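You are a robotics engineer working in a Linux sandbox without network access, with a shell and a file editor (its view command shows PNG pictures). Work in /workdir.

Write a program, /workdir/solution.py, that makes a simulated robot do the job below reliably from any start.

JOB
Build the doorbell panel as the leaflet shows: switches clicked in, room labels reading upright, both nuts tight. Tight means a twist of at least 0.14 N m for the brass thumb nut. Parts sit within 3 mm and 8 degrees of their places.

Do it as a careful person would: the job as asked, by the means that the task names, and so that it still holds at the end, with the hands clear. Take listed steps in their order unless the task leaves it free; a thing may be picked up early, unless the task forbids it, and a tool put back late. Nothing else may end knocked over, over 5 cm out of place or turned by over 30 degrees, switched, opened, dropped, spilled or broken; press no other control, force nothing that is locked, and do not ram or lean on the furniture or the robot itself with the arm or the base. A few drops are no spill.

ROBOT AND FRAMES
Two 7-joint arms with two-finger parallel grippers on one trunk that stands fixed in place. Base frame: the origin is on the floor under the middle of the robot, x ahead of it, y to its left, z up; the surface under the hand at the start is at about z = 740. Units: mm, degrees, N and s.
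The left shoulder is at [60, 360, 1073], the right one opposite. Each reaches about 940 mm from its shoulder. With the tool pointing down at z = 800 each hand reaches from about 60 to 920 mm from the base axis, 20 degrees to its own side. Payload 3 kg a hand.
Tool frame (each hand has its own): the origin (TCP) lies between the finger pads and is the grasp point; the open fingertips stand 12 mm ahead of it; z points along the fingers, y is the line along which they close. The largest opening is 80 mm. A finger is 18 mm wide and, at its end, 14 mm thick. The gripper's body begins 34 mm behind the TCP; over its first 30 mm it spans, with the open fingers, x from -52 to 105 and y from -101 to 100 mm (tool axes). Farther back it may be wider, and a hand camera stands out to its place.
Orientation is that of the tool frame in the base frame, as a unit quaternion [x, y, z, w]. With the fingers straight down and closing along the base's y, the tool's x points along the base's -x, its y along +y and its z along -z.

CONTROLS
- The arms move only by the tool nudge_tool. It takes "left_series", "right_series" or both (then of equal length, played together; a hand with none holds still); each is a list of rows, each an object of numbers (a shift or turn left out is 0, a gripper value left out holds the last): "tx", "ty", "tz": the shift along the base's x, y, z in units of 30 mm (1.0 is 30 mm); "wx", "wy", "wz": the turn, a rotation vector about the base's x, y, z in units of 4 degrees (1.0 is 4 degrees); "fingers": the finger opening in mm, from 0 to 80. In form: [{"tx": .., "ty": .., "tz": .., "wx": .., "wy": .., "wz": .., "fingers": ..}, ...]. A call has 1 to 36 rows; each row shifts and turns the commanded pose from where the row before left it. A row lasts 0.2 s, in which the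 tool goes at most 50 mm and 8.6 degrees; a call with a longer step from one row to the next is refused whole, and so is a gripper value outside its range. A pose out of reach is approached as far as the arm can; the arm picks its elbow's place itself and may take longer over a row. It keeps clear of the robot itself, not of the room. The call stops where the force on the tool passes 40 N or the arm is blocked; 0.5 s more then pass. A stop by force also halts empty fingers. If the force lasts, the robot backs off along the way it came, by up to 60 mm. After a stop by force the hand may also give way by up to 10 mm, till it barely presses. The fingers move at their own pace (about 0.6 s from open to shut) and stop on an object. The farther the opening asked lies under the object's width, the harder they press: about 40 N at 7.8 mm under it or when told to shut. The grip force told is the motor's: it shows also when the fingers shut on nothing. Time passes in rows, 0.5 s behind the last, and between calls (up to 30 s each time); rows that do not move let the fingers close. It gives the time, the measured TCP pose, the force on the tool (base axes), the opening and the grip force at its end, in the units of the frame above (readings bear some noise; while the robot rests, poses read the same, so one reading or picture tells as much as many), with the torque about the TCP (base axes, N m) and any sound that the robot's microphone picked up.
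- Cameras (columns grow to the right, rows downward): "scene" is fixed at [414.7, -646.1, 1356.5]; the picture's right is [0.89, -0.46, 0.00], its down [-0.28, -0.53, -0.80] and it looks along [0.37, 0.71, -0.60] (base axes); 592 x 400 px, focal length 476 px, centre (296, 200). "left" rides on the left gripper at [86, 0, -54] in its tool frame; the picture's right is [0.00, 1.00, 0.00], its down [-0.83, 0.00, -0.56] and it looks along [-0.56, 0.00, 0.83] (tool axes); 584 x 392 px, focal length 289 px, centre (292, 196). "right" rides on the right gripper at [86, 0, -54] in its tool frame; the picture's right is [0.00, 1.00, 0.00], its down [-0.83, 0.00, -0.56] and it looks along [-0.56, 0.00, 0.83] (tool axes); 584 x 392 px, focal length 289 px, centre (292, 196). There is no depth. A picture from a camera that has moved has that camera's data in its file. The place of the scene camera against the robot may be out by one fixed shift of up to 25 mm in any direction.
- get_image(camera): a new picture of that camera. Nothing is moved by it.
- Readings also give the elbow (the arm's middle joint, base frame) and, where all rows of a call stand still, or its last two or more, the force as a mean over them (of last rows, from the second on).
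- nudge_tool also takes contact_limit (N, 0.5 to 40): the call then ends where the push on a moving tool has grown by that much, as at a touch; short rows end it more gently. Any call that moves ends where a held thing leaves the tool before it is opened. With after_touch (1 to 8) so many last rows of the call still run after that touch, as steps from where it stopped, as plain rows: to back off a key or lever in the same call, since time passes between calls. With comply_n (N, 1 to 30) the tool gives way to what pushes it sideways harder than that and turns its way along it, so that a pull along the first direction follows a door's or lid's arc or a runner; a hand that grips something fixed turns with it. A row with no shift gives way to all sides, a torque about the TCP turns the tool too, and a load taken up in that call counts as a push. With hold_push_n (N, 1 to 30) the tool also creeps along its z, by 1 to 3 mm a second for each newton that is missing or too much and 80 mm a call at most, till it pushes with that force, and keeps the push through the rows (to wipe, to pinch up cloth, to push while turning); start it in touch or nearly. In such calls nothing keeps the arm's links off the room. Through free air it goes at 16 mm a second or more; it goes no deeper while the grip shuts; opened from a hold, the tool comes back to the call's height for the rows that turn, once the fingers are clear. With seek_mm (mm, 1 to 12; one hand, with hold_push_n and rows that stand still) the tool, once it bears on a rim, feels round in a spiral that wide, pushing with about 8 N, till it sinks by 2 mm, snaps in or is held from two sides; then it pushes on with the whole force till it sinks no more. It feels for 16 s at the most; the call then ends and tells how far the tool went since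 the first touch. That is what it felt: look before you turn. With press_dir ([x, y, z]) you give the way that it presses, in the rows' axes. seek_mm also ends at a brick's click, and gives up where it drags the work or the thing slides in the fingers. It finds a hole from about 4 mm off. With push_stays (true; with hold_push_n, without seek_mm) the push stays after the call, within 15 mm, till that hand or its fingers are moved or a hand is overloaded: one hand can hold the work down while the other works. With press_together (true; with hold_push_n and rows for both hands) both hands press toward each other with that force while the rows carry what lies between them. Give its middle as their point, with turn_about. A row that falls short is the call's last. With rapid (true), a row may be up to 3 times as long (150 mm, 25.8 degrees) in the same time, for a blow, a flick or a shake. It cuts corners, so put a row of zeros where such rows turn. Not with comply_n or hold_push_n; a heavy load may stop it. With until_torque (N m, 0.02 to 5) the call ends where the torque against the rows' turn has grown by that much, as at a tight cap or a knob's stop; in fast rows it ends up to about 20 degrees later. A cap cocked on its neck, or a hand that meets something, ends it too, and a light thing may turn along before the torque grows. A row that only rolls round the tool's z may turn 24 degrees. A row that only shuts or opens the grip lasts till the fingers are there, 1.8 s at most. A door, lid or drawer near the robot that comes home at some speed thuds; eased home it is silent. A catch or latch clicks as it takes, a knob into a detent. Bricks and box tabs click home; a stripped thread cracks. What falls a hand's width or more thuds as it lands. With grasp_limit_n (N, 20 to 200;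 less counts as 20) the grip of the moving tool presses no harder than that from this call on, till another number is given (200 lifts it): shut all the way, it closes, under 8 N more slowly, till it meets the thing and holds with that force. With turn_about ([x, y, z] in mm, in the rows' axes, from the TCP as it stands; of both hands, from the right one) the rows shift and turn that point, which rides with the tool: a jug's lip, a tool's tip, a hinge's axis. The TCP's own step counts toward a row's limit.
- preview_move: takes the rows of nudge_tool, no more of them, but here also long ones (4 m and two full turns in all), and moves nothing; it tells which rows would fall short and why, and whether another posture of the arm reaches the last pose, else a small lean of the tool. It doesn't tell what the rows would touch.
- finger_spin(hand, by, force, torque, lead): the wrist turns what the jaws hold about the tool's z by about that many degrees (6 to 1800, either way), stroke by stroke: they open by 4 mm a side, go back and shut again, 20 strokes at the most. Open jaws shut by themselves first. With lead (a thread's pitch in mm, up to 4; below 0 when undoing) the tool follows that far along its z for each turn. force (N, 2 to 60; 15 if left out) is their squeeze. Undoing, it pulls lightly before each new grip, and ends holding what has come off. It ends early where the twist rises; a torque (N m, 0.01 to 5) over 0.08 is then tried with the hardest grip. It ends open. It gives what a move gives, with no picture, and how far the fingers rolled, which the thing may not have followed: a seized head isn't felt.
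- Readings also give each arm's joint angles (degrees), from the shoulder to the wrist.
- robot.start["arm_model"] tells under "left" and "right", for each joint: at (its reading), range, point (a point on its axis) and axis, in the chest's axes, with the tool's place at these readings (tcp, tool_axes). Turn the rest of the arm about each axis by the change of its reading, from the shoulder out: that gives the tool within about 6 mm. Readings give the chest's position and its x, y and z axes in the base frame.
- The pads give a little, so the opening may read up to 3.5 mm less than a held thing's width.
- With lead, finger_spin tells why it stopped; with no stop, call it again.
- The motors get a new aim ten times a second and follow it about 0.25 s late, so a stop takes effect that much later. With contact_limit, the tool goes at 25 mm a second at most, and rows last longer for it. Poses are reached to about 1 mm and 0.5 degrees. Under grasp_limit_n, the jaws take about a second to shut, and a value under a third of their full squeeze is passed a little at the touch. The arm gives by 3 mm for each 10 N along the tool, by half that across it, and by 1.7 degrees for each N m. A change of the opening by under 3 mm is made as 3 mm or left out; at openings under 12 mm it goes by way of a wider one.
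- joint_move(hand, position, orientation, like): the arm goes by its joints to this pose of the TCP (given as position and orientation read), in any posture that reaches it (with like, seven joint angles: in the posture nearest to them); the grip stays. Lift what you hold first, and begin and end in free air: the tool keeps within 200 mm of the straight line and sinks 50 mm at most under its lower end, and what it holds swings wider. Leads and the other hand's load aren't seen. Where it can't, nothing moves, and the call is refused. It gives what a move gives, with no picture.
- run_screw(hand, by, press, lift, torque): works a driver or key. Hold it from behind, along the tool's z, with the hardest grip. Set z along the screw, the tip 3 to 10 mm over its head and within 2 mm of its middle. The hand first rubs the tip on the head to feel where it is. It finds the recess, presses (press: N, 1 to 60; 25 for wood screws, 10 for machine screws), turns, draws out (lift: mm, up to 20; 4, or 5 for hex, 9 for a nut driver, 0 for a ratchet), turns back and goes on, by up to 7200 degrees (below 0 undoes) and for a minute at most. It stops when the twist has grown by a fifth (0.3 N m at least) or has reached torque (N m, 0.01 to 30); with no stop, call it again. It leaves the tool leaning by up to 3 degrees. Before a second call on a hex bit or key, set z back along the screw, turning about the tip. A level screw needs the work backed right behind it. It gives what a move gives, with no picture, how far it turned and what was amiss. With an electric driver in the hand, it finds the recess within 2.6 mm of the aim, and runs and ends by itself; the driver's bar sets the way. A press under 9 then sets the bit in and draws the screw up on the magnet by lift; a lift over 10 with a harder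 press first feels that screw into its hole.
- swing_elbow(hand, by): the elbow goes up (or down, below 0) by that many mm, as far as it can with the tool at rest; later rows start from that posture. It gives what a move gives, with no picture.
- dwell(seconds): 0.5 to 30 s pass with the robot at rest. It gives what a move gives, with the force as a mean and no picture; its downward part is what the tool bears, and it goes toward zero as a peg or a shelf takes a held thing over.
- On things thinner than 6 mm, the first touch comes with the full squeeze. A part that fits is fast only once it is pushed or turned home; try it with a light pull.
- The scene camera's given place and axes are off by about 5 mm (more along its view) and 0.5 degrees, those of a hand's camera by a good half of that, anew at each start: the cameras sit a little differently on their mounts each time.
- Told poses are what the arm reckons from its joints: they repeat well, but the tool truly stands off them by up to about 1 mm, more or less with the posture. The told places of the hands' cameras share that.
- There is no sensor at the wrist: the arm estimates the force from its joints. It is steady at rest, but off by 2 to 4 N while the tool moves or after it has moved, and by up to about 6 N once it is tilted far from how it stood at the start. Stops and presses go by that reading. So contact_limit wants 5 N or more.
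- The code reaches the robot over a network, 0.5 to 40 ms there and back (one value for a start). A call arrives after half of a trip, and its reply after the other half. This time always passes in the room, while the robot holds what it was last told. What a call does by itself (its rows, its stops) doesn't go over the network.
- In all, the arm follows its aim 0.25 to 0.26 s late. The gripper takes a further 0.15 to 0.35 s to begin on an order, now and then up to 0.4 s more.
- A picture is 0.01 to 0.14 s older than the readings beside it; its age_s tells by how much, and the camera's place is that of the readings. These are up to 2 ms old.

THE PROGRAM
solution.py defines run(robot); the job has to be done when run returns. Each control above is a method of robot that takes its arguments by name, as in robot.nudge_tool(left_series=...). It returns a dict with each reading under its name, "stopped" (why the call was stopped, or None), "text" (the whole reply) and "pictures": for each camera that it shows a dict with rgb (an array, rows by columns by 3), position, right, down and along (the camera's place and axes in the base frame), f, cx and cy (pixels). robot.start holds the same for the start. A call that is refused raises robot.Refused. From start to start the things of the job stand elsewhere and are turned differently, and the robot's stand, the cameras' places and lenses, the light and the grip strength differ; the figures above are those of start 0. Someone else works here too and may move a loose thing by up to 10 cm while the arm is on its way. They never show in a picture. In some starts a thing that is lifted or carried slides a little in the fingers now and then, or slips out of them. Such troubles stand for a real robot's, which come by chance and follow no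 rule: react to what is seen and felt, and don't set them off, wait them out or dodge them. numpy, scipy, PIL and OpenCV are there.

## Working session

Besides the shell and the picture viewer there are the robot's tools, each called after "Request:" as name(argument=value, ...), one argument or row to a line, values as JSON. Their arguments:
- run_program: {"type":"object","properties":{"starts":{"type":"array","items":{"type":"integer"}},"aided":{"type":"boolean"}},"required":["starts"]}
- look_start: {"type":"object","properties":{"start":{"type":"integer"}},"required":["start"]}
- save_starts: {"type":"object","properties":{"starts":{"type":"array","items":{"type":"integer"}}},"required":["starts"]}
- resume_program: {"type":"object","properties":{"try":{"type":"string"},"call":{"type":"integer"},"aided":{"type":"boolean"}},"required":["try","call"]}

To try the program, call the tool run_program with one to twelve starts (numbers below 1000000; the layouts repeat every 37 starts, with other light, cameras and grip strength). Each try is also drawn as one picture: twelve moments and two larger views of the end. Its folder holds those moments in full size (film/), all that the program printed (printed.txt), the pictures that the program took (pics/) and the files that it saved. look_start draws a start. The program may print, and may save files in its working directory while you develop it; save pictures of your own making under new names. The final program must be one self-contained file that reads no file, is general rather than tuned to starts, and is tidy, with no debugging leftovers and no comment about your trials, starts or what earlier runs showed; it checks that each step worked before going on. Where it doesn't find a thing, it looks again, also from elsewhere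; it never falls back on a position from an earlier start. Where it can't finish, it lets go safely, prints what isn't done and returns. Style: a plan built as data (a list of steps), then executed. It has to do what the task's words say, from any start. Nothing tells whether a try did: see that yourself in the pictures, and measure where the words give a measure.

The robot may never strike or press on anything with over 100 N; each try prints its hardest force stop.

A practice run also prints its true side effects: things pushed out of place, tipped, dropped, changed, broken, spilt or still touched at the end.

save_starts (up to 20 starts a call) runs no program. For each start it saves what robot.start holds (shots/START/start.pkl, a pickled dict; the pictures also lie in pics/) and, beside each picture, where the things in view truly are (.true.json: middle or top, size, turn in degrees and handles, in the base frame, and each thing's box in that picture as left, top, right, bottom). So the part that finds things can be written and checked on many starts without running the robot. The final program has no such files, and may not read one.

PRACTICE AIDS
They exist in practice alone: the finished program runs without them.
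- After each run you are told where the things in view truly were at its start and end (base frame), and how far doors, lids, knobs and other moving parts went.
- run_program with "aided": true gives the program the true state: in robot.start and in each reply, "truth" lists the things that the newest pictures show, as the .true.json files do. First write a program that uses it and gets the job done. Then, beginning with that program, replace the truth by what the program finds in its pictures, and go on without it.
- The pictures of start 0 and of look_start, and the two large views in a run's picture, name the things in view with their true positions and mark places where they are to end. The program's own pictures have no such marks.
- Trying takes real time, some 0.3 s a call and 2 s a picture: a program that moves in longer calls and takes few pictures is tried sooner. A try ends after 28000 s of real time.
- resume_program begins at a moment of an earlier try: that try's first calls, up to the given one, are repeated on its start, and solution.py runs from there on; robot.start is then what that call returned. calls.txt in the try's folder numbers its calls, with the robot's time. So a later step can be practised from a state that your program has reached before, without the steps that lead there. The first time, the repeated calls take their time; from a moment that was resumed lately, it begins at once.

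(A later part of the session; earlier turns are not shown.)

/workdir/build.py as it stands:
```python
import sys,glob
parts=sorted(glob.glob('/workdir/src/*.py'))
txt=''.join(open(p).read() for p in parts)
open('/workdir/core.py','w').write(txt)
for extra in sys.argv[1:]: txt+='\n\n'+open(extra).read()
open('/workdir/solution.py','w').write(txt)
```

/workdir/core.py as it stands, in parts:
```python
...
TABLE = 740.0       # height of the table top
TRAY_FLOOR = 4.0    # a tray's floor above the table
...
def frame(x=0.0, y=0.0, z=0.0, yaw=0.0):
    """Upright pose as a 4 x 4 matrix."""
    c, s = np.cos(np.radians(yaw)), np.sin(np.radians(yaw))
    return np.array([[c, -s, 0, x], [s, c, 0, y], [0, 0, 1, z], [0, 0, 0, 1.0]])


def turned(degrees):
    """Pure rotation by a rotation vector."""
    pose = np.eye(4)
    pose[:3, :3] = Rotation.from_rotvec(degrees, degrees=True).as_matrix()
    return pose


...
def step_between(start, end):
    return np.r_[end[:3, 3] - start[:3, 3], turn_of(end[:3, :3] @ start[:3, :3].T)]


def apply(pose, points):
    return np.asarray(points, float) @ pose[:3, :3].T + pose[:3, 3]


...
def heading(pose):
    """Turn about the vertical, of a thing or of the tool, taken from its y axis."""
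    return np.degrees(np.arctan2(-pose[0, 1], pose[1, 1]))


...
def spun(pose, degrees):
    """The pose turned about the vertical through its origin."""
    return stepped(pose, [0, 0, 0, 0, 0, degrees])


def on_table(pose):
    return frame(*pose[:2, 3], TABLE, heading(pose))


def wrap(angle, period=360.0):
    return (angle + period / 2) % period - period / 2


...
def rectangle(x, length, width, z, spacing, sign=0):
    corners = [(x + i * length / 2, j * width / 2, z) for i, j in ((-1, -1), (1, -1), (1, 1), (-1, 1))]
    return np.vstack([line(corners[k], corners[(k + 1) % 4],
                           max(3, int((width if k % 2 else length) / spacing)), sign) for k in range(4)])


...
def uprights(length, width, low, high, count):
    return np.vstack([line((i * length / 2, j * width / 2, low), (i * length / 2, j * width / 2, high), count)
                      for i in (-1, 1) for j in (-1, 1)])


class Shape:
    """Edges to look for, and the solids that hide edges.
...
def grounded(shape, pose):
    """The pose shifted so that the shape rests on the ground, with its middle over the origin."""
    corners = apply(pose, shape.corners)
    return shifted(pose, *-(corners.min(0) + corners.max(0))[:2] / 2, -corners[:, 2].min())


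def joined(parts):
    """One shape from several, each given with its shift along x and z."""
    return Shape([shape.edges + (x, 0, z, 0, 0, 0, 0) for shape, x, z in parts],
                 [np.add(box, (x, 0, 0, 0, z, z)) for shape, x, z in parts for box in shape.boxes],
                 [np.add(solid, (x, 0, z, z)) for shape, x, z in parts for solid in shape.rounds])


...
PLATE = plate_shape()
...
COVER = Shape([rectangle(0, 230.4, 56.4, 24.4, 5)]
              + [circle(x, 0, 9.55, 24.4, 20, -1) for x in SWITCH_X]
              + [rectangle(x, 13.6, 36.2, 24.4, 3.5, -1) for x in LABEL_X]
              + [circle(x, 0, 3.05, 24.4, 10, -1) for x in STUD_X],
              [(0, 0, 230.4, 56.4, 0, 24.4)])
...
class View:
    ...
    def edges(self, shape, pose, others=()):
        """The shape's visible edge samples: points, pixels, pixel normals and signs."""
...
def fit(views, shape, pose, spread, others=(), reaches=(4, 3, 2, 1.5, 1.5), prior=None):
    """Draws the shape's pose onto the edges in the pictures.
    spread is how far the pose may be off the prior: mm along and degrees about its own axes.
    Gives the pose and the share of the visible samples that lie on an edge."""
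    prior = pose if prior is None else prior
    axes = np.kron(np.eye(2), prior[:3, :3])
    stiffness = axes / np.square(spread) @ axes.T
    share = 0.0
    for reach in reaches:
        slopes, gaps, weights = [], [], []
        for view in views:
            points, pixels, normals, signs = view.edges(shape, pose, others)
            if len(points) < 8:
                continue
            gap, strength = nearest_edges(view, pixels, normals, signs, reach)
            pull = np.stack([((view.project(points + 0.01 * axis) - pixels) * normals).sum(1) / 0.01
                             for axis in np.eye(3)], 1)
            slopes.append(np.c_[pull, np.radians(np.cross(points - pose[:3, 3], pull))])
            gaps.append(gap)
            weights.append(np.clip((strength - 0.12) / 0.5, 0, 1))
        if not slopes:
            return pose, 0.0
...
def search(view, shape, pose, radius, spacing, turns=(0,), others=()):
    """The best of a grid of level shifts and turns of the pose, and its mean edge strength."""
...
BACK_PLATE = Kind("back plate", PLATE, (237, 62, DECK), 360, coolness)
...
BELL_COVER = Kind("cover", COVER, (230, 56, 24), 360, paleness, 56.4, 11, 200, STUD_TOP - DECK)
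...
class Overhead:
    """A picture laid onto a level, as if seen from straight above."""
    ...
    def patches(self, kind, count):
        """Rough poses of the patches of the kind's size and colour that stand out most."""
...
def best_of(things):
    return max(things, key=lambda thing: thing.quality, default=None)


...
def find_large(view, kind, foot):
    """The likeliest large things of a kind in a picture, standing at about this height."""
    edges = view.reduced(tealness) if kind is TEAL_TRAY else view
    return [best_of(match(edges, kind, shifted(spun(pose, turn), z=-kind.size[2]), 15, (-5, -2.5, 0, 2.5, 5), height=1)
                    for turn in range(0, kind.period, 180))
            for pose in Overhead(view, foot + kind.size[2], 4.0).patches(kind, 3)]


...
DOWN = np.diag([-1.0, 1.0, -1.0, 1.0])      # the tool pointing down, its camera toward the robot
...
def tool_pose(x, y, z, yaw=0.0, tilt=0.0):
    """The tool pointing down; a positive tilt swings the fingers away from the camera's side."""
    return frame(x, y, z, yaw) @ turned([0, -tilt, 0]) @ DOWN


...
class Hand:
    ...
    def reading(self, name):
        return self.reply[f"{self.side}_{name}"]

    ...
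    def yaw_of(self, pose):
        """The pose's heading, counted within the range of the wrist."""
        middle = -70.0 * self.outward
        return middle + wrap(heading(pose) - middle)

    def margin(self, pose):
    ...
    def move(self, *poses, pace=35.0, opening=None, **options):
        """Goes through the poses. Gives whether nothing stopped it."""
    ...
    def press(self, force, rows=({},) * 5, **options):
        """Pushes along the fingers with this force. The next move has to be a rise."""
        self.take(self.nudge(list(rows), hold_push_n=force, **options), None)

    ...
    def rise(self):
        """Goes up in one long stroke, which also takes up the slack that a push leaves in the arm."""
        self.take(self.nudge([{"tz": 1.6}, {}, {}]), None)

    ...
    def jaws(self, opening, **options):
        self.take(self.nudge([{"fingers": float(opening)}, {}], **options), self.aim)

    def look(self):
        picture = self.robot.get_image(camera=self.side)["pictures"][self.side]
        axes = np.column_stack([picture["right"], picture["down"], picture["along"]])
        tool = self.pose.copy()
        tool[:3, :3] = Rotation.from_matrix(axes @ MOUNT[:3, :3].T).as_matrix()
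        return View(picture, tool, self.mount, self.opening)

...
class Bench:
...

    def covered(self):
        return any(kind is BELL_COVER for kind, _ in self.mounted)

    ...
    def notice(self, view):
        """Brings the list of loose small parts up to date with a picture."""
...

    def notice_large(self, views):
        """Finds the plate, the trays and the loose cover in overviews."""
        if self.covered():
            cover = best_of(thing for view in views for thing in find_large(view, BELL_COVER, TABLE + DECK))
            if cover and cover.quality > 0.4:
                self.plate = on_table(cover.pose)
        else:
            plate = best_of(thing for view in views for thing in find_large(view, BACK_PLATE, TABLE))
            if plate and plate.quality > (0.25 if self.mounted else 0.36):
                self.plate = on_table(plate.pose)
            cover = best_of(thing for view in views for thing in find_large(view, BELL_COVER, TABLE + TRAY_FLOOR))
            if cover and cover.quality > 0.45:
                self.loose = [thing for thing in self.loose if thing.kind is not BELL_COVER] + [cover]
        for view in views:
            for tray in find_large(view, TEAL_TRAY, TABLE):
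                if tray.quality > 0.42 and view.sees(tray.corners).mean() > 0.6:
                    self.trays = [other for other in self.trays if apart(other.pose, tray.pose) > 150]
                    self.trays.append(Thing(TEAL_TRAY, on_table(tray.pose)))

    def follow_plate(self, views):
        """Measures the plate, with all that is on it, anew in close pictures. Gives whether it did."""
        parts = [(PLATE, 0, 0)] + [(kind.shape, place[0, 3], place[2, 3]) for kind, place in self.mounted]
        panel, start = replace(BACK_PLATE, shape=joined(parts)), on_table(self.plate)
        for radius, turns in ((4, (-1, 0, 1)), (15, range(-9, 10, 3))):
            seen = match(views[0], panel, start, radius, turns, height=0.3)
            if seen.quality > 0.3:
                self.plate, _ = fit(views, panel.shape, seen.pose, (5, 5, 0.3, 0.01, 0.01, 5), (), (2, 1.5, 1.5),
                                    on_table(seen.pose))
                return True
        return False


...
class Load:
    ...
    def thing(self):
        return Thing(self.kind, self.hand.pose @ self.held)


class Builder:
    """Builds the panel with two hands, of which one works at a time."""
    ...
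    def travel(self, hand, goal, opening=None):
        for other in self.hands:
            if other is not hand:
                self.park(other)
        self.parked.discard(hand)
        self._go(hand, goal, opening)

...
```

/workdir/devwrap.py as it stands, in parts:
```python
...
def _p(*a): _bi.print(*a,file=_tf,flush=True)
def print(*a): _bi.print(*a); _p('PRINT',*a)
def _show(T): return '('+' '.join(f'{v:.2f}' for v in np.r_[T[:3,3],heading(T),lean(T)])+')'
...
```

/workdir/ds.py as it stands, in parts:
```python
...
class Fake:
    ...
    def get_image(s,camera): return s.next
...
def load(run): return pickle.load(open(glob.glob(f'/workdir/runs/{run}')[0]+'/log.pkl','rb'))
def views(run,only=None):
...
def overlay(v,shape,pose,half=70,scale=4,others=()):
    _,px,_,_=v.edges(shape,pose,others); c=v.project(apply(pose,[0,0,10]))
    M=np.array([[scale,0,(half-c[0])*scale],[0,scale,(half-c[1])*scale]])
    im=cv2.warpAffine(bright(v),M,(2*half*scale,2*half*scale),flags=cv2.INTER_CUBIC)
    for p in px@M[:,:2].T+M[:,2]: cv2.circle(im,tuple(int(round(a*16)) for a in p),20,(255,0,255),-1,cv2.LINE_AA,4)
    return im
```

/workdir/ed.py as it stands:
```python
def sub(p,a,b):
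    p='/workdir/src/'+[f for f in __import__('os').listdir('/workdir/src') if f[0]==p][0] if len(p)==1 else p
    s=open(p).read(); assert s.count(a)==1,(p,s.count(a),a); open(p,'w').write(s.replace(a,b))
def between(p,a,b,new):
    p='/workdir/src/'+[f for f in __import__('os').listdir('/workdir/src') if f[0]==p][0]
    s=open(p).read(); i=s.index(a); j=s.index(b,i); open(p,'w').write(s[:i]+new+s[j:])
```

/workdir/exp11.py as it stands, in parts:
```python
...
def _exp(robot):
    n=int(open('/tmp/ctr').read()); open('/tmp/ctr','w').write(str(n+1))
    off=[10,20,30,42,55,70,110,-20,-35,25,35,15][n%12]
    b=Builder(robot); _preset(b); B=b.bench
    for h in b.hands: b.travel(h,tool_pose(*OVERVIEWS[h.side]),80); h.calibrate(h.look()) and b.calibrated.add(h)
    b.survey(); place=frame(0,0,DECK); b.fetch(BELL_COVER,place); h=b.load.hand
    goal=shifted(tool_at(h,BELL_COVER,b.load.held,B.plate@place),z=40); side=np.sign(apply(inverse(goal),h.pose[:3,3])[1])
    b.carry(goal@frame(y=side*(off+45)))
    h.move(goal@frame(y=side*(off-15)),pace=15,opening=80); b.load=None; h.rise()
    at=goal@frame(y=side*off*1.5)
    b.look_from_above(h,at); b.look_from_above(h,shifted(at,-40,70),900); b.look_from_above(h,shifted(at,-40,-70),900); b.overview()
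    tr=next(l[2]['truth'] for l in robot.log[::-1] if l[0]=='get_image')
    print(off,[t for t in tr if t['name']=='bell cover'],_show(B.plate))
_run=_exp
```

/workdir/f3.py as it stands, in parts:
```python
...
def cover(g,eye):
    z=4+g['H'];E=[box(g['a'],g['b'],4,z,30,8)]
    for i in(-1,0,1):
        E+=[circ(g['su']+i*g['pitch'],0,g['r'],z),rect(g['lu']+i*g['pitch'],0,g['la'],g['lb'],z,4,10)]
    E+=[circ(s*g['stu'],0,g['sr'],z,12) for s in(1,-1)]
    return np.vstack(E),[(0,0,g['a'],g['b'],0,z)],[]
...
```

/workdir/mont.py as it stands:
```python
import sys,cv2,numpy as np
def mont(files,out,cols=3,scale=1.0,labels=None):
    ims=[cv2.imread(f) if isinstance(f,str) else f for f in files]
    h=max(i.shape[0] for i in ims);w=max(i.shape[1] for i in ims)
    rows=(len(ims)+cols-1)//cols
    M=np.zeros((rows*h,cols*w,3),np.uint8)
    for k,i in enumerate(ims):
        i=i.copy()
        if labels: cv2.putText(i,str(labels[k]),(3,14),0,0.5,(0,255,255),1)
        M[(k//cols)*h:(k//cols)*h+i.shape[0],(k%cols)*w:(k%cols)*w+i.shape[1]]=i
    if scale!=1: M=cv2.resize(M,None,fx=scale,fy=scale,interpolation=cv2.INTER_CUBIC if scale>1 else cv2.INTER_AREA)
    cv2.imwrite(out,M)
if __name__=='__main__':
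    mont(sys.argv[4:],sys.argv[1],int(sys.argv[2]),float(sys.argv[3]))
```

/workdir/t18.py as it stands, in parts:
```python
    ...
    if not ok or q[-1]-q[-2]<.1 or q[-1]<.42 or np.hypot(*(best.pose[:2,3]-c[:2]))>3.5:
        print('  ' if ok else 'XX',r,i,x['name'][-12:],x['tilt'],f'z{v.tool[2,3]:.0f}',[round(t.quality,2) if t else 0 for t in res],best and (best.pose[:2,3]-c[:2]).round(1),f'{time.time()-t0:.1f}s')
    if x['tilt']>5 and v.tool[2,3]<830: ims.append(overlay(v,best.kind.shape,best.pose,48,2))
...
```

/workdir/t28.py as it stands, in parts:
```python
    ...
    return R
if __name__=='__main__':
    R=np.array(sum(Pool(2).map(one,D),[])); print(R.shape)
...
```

View /workdir/v/a.png

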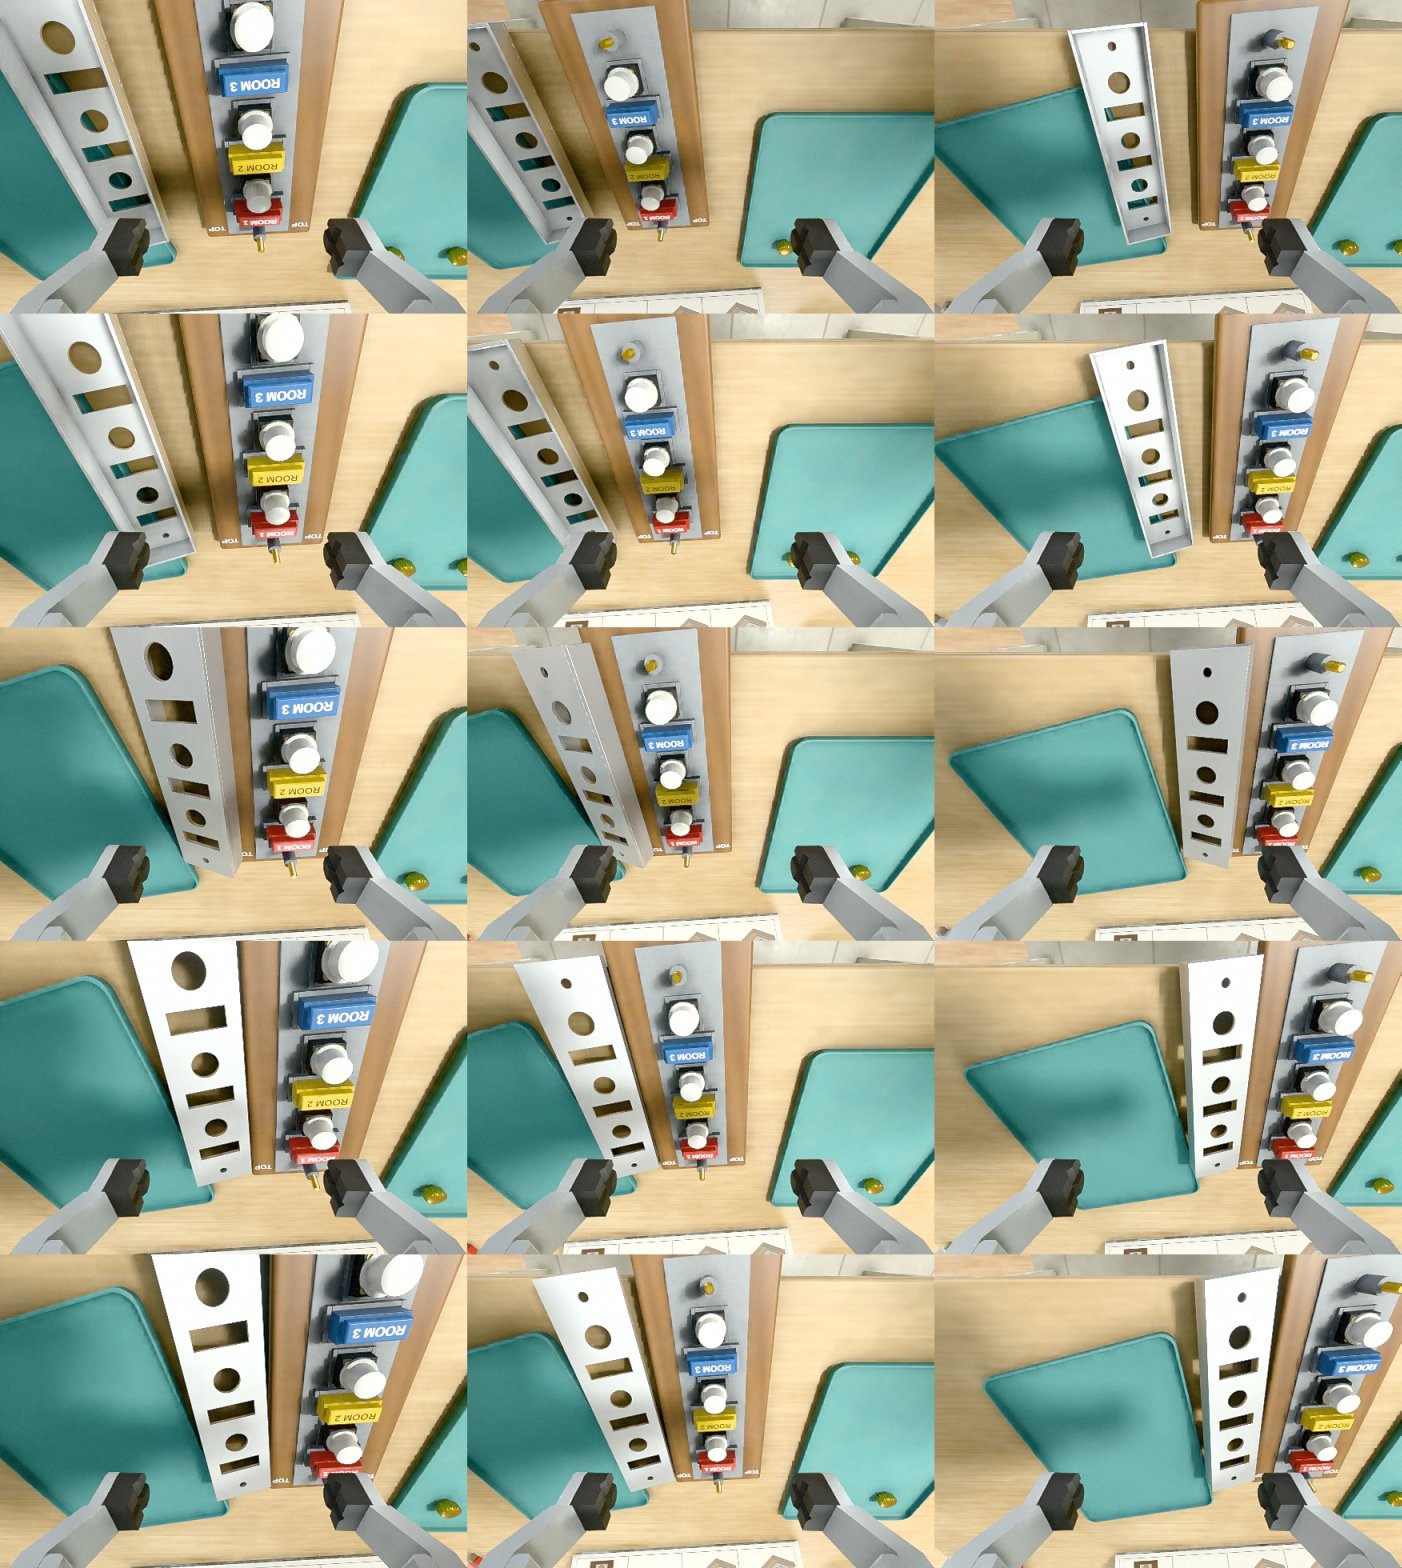

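```bash
cd /workdir && cat > t34.py <<'EOF'
from ds import *
import sys,time,pickle
D={}
for r in range(30,35):
    D[r]=views(f'0{r}_start376')[-5:]
D[29]=views('029_start35',{207,209,211,214,221})
pickle.dump(D,open('fallen.pkl','wb'))
EOF
python3 t34.py; cat > t35.py <<'EOF'
from ds import *
import sys,time,pickle
D=pickle.load(open('fallen.pkl','rb'))
def shell(wall=2.0,face=2.4):
    L,W,H=230.4,56.4,24.4
    holes=COVER.edges[len(rectangle(0,L,W,H,5)):]
    inner=holes*(1,1,0,1,1,1,0)+(0,0,H-face,0,0,0,0)
    return Shape([COVER.edges,inner,rectangle(0,L,W,0,6),uprights(L,W,0,H,4)],
      [(0,0,L,W,H-face,H)]+[(s*(L-wall)/2,0,wall,W,0,H) for s in(-1,1)]+[(0,s*(W-wall)/2,L,wall,0,H) for s in(-1,1)])
S=shell()
def est(view):
    rough=[]
    for foot in Overhead(view,TABLE+25,4.0).patches(BELL_COVER,3):
        for turn,roll in product((0,180),range(-180,180,15)):
            pose=on_table(spun(foot,turn))@grounded(S,turned([roll,0,0]))
            rough.append(search(view,S,pose,20,4,(-4,0,4)))
    rough.sort(key=lambda x:-x[1]); out=[]
    for p,sc in rough[:12]:
        q,sh=fit([view],S,p,(20,20,20,20,10,10),(),(8,6,4,3,2,1.5,1.5))
        out.append((sh*search(view,S,q,0,1)[1],sh,sc,q))
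    out.sort(key=lambda x:-x[0]); return out
def show(q): return f'{np.round(apply(q,[0,0,12.2]))} y{heading(q):.0f} t{np.degrees(np.arccos(q[2,2])):.0f}'
if __name__=='__main__':
  ims=[]
  for r,V in D.items():
    for i,s,v,t in V:
        t0=time.time(); o=est(v); c=[x for x in t if x['name']=='bell cover']
        print(r,i,c and (c[0]['centre'],c[0]['yaw']+90,c[0]['tilt']),f'{time.time()-t0:.1f}s',' | '.join(f'{a:.2f} {b:.2f} {sc:.2f} {show(q)}' for a,b,sc,q in o[:1]+[x for x in o if np.abs(step_between(x[3],o[0][3])).max()>5][:1]))
        ims.append(overlay(v,S,o[0][3],150,1) if o else np.zeros((300,300,3),np.uint8))
  mont(ims,'v/a.png',5,1)
EOF
python3 t35.py
```

```text
30 27 ([654.0, -165.0, 762.0], 185.0, 167) 2.6s 0.91 0.95 0.82 [ 654. -166.  761.] y-175 t166 | 0.62 0.76 0.76 [ 653. -162.  765.] y-176 t153
30 29 ([654.0, -165.0, 762.0], 185.0, 167) 2.7s 0.47 0.73 0.68 [644. -41. 773.] y-175 t148 | 0.41 0.69 0.67 [626. -40. 765.] y1 t133
30 31 ([654.0, -165.0, 762.0], 185.0, 167) 2.9s 0.98 0.99 0.89 [ 655. -165.  762.] y-175 t167 | 0.64 0.74 0.78 [ 657. -166.  756.] y-175 t173
30 33 ([654.0, -165.0, 762.0], 185.0, 167) 2.8s 0.91 0.94 0.74 [ 655. -165.  761.] y-175 t167 | 0.63 0.75 0.80 [ 662. -163.  745.] y-178 t155
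30 36 ([654.0, -165.0, 762.0], 185.0, 167) 2.5s 0.45 0.67 0.48 [ 713. -163.  764.] y-179 t166 | 0.38 0.72 0.47 [959.  16. 772.] y-88 t44
31 27 ([659.0, -158.0, 761.0], 188.0, 167) 2.8s 0.91 0.95 0.83 [ 659. -159.  760.] y-171 t167 | 0.72 0.81 0.76 [ 658. -156.  763.] y-172 t158
31 29 ([659.0, -158.0, 761.0], 188.0, 167) 2.8s 0.92 0.98 0.89 [ 660. -159.  760.] y-171 t166 | 0.57 0.75 0.78 [ 663. -166.  761.] y-171 t167
31 31 ([659.0, -158.0, 761.0], 188.0, 167) 2.9s 0.91 0.93 0.74 [ 659. -158.  759.] y-172 t167 | 0.50 0.72 0.70 [ 717. -149.  762.] y-172 t166
31 33 ([659.0, -158.0, 761.0], 188.0, 167) 2.9s 0.85 0.88 0.80 [ 660. -158.  760.] y-172 t167 | 0.69 0.82 0.75 [ 667. -156.  745.] y-173 t162
31 36 ([659.0, -158.0, 761.0], 188.0, 167) 2.5s 0.38 0.61 0.49 [ 722. -156.  758.] y2 t165 | 0.31 0.57 0.48 [968.   9. 775.] y61 t61
32 27 ([653.0, -119.0, 762.0], 5.0, 24) 2.8s 0.87 1.00 0.71 [ 653. -120.  761.] y5 t23 | 0.47 0.72 0.69 [658. -46. 760.] y-175 t177
32 29 ([653.0, -119.0, 762.0], 5.0, 24) 2.8s 0.53 0.76 0.76 [646. -25. 757.] y-81 t89 | 0.53 0.76 0.76 [646. -25. 757.] y99 t89
32 31 ([653.0, -119.0, 762.0], 5.0, 24) 2.9s 0.78 0.91 0.78 [ 652. -119.  762.] y5 t24 | 0.47 0.71 0.76 [ 612. -141.  771.] y104 t90
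32 33 ([653.0, -119.0, 762.0], 5.0, 24) 2.7s 0.83 0.94 0.83 [ 653. -119.  762.] y5 t23 | 0.60 0.75 0.71 [ 656. -122.  775.] y-175 t178
32 36 ([653.0, -119.0, 762.0], 5.0, 24) 2.4s 0.87 1.00 0.70 [ 655. -124.  760.] y6 t24 | 0.83 1.00 0.66 [ 658. -126.  758.] y-176 t157
33 27 ([653.0, -129.0, 758.0], 5.0, 13) 2.8s 0.98 1.00 0.93 [ 653. -129.  758.] y5 t13 | 0.48 0.68 0.82 [ 682. -127.  758.] y-175 t13
33 29 ([653.0, -129.0, 758.0], 5.0, 13) 2.8s 0.94 0.98 0.73 [ 653. -130.  758.] y5 t14 | 0.49 0.64 0.78 [ 656. -124.  769.] y-175 t145
33 31 ([653.0, -129.0, 758.0], 5.0, 13) 2.7s 0.93 0.99 0.78 [ 653. -129.  758.] y5 t13 | 0.63 0.79 0.77 [657. -50. 739.] y-172 t65
33 33 ([653.0, -129.0, 758.0], 5.0, 13) 2.8s 0.92 0.97 0.77 [ 654. -129.  757.] y5 t13 | 0.72 0.79 0.92 [ 661. -125.  743.] y5 t3
33 36 ([653.0, -129.0, 758.0], 5.0, 13) 2.6s 0.68 0.90 0.69 [621. -35. 755.] y3 t57 | 0.68 0.90 0.69 [621. -35. 755.] y-177 t57
34 27 ([655.0, -132.0, 758.0], 7.0, 13) 3.0s 0.98 1.00 0.73 [ 655. -133.  758.] y7 t12 | 0.47 0.68 0.74 [ 684. -129.  758.] y-173 t13
34 29 ([655.0, -132.0, 758.0], 7.0, 13) 2.9s 0.93 0.96 0.73 [ 655. -133.  758.] y7 t13 | 0.50 0.65 0.72 [ 655. -126.  774.] y-173 t147
34 31 ([655.0, -132.0, 758.0], 7.0, 13) 2.8s 0.93 0.99 0.83 [ 655. -132.  758.] y7 t12 | 0.48 0.67 0.80 [ 626. -136.  757.] y-173 t12
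34 33 ([655.0, -132.0, 758.0], 7.0, 13) 2.8s 0.91 0.96 0.79 [ 655. -133.  758.] y7 t12 | 0.80 0.85 0.85 [ 658. -130.  751.] y7 t3
34 36 ([655.0, -132.0, 758.0], 7.0, 13) 2.7s 0.68 0.90 0.70 [621. -34. 755.] y3 t57 | 0.68 0.90 0.70 [621. -34. 755.] y-177 t57
29 207 ([656.0, -99.0, 760.0], -4.0, 163) 3.0s 0.94 0.95 0.96 [655. -99. 760.] y-5 t163 | 0.61 0.70 0.79 [655. -99. 760.] y-5 t154
29 209 ([656.0, -99.0, 760.0], -4.0, 163) 2.9s 0.91 0.93 0.97 [655. -99. 759.] y-5 t163 | 0.64 0.79 0.78 [626. -97. 759.] y175 t163
29 211 ([656.0, -99.0, 760.0], -4.0, 163) 3.0s 0.87 0.94 0.77 [657. -99. 761.] y-5 t164 | 0.53 0.71 0.80 [656. -98. 759.] y175 t164
29 214 ([656.0, -99.0, 760.0], -4.0, 163) 3.6s 0.67 0.83 0.76 [ 654. -103.  758.] y-4 t161 | 0.55 0.71 0.73 [ 657. -114.  752.] y-1 t171
29 221 ([656.0, -99.0, 760.0], -4.0, 163) 3.2s 0.88 0.93 0.87 [657. -98. 760.] y-5 t164 | 0.60 0.78 0.80 [599. -93. 760.] y-5 t163
```

View /workdir/v/a.png

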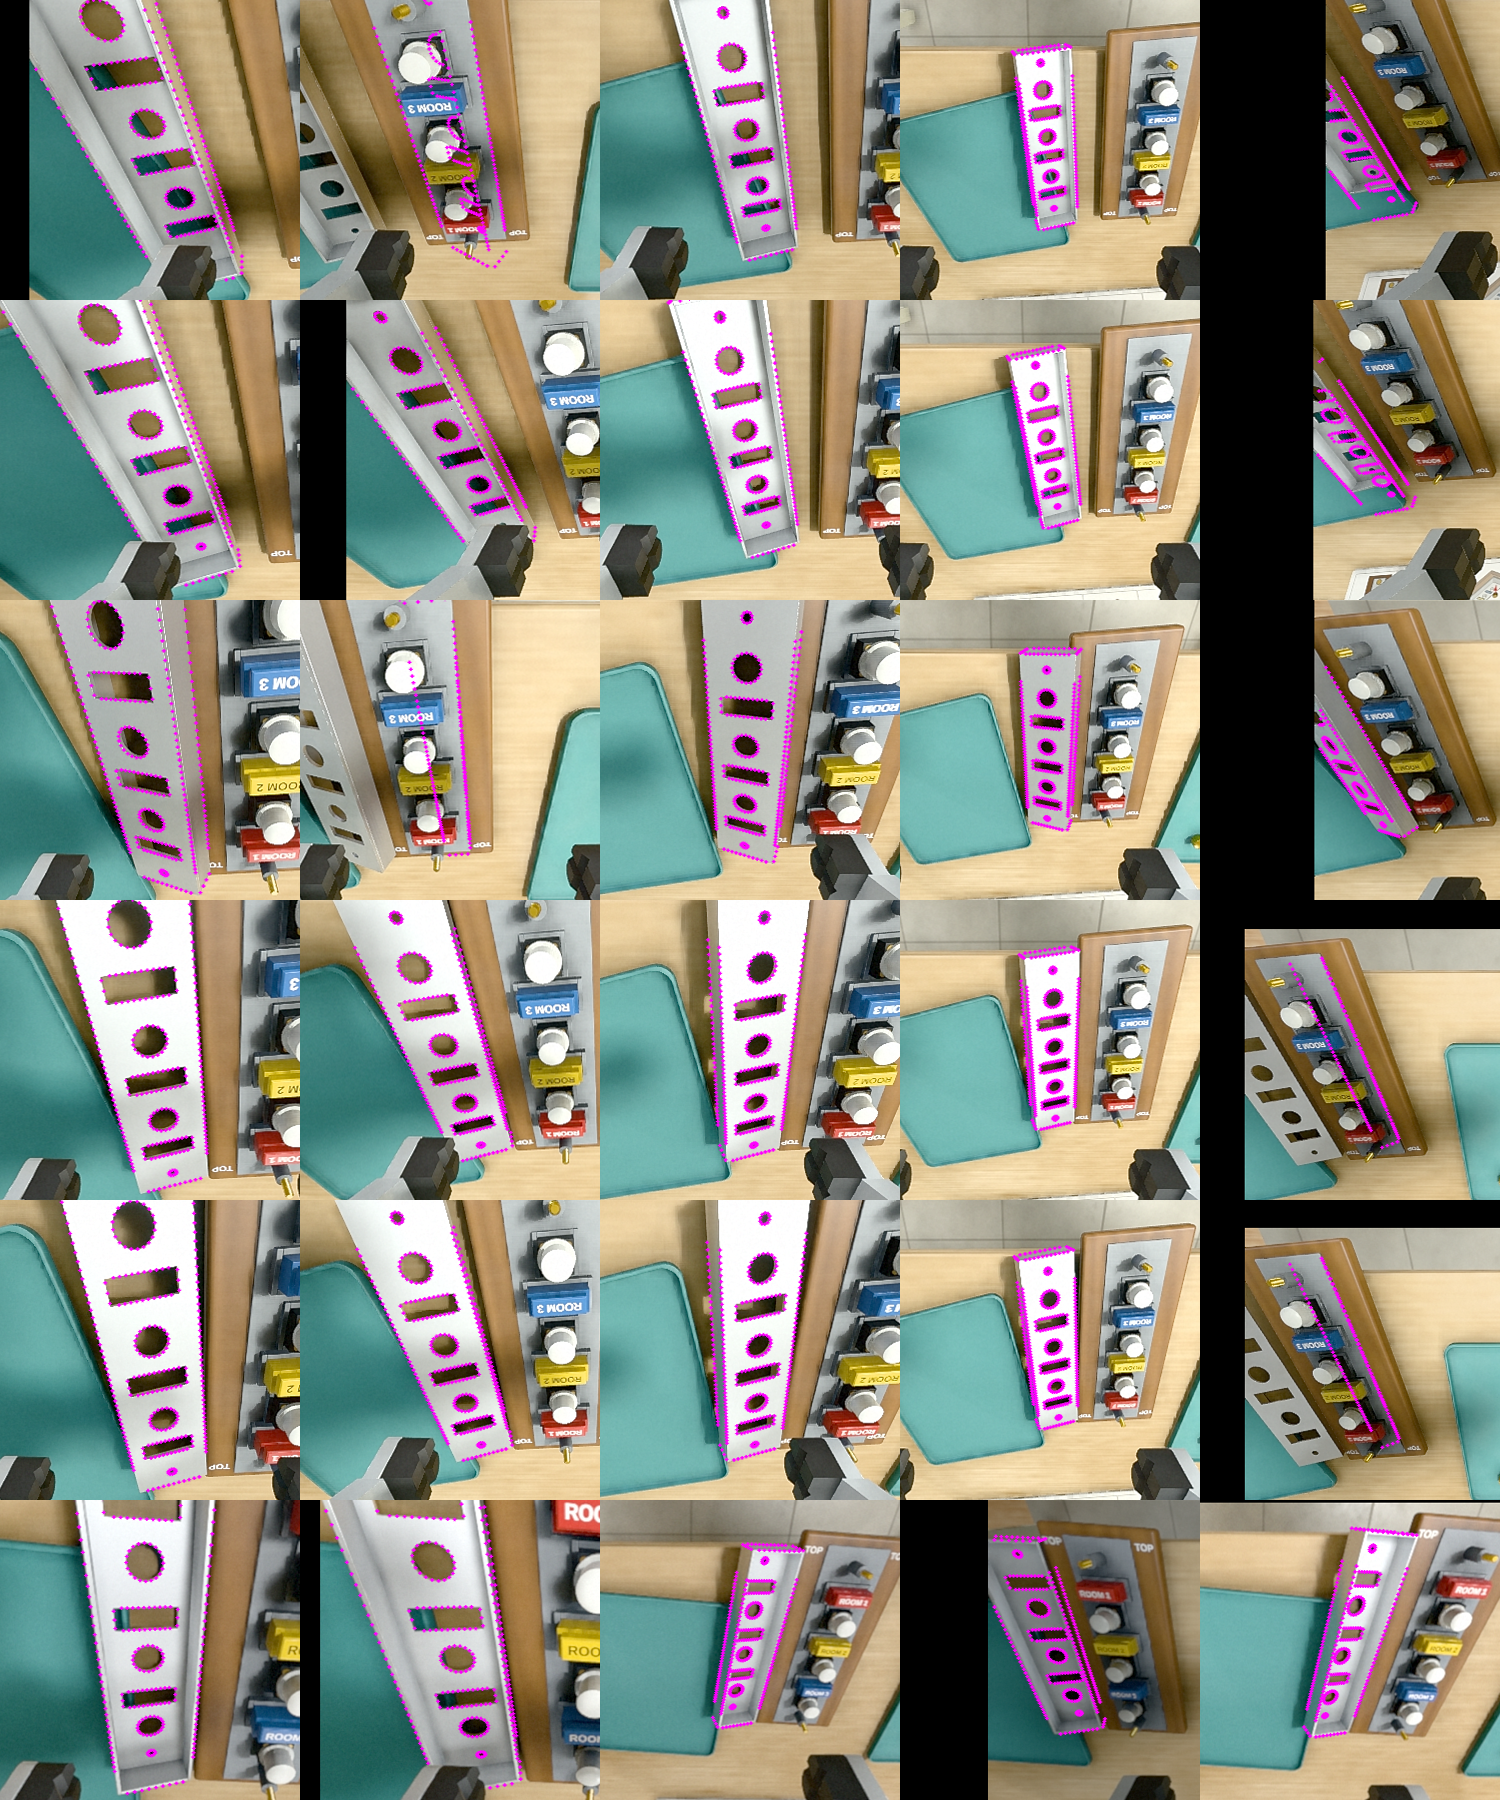

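```bash
cd /workdir && cp -r src src_v1 && cat > e1.py <<'EOF'
from ed import *
sub('d','''        """The pose's heading, counted within the range of the wrist."""
        middle = -70.0 * self.outward
        return middle + wrap(heading(pose) - middle)
''','''        """The pose's turn about the vertical, counted within the range of the wrist."""
        middle, upright = -70.0 * self.outward, pose @ DOWN
        yaw = np.degrees(np.arctan2(upright[1, 0] - upright[0, 1], upright[0, 0] + upright[1, 1]))
        return middle + wrap(yaw - middle)
''')
sub('e','''    def covered(self):''','''    def assembly(self):
        """The plate with all that is on it, as one kind of thing."""
        parts = [(PLATE, 0, 0)] + [(kind.shape, place[0, 3], place[2, 3]) for kind, place in self.mounted]
        return replace(BACK_PLATE, shape=joined(parts))

    def covered(self):''')
between('e','    def notice_large(','        for view in views:\n            for tray','''    def notice_large(self, views):
        """Finds the plate and the trays in overviews."""
        plate = best_of(thing for view in views for thing in find_large(view, self.assembly(), TABLE))
        if plate and plate.quality > 0.37:
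            self.plate = on_table(plate.pose)
''')
sub('e','''        parts = [(PLATE, 0, 0)] + [(kind.shape, place[0, 3], place[2, 3]) for kind, place in self.mounted]
        panel, start = replace(BACK_PLATE, shape=joined(parts)), on_table(self.plate)
''','''        panel, start = self.assembly(), on_table(self.plate)
''')
sub('g','''        for view in views:
            bench.notice(view)

    def find(''','''        cover = best_of(thing for view in views for thing in find_large(view, BELL_COVER, TABLE + TRAY_FLOOR))
        bench.loose = [cover] if cover and cover.quality > 0.45 else []
        for view in views:
            bench.notice(view)

    def find(''')
EOF
PYTHONPATH=/workdir python3 e1.py
cat > exp12.py <<'EOF'
def _exp(robot):
    b=Builder(robot); L,R=b.hands
    def J(h): _p('J',h.side,h.reading('joint angles'),h.reading('elbow'),_show(h.pose),np.round(step_between(h.pose,h.aim),1))
    b.travel(L,tool_pose(600,470,800),60)
    for k in range(2):
        L.move(tool_pose(600,470,757)); L.move(tool_pose(600,470,744),pace=1,contact_limit=5); L.press(4); J(L); L.rise(); L.jaws(25)
    for x,z in((520,1000),(560,960)):
      for giver,taker in((L,R),(R,L)):
        for groll in(90,0):
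            def T(h,dx,d,roll=90,yaw=0): return frame(x+dx,0,z)@turned([-roll*h.outward,0,0])@tool_pose(0,0,d,yaw)
            for h in b.hands: h.move(tool_pose(520,300*h.outward,1000),opening=80)
            giver.move(T(giver,-40,11 if groll else 27,groll),opening=25); J(giver)
            taker.move(T(taker,40,80)); J(taker); taker.look()
            taker.move(T(taker,40,11),pace=10,contact_limit=8); J(taker); taker.look(); robot.get_image(camera='scene')
            giver.move(T(giver,-40,110,groll)); J(giver)
            for h in (giver,taker): h.move(tool_pose(520,300*h.outward,1000),opening=80); J(h)
_run=_exp
EOF
python3 build.py devwrap.py exp12.py
```

```text
(no output)
```

Request:
run_program(
  starts=[376],
  aided=true,
)

```text
start 376: the program ran to its end; ended at 174 s after 100 calls; force stops 0; side effects: none; picture: runs/039_start376/film.png
truly, at the start (base frame, mm): bell back plate middle [804.0, -40.0, 768.0], turned -86.0 degrees; bell button middle [778.0, 251.0, 753.0], turned -115.0 degrees; red room label middle [722.0, -209.0, 756.0], turned -76.0 degrees; bell button middle [745.0, 170.0, 753.0], turned 90.0 degrees; yellow room label middle [654.0, -226.0, 756.0], turned -76.0 degrees; bell button middle [745.0, 112.0, 753.0], turned 90.0 degrees; blue room label middle [790.0, -191.0, 756.0], turned -76.0 degrees; bell cover middle [743.0, -292.0, 756.0], turned -76.0 degrees; bell switch middle [746.0, 348.0, 750.0], turned 176.0 degrees; bell switch middle [670.0, 170.0, 754.0], turned -90.0 degrees; bell switch middle [670.0, 112.0, 754.0], turned -90.0 degrees; brass thumb nut middle [820.0, 210.0, 752.0], turned 90.0 degrees; brass thumb nut middle [820.0, 130.0, 752.0], turned 90.0 degrees; teal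 cover tray middle [734.0, -257.0, 746.0], turned -76.0 degrees; teal switch tray middle [745.0, 170.0, 746.0], turned -90.0 degrees
truly, at the end (base frame, mm): bell back plate middle [804.0, -40.0, 768.0], turned -86.0 degrees; bell button middle [778.0, 251.0, 753.0], turned -115.0 degrees; red room label middle [722.0, -209.0, 756.0], turned -76.0 degrees; bell button middle [745.0, 170.0, 753.0], turned 90.0 degrees; yellow room label middle [654.0, -226.0, 756.0], turned -76.0 degrees; bell button middle [745.0, 112.0, 753.0], turned 90.0 degrees; blue room label middle [790.0, -191.0, 756.0], turned -76.0 degrees; bell cover middle [743.0, -292.0, 756.0], turned -76.0 degrees; bell switch middle [746.0, 348.0, 750.0], turned 176.0 degrees; bell switch middle [670.0, 170.0, 754.0], turned -90.0 degrees; bell switch middle [670.0, 112.0, 754.0], turned -90.0 degrees; brass thumb nut middle [820.0, 210.0, 752.0], turned 90.0 degrees; brass thumb nut middle [820.0, 130.0, 752.0], turned 90.0 degrees; teal cover tray middle [734.0, -257.0, 746.0], turned -76.0 degrees; teal switch tray middle [745.0, 170.0, 746.0], turned -90.0 degrees
```

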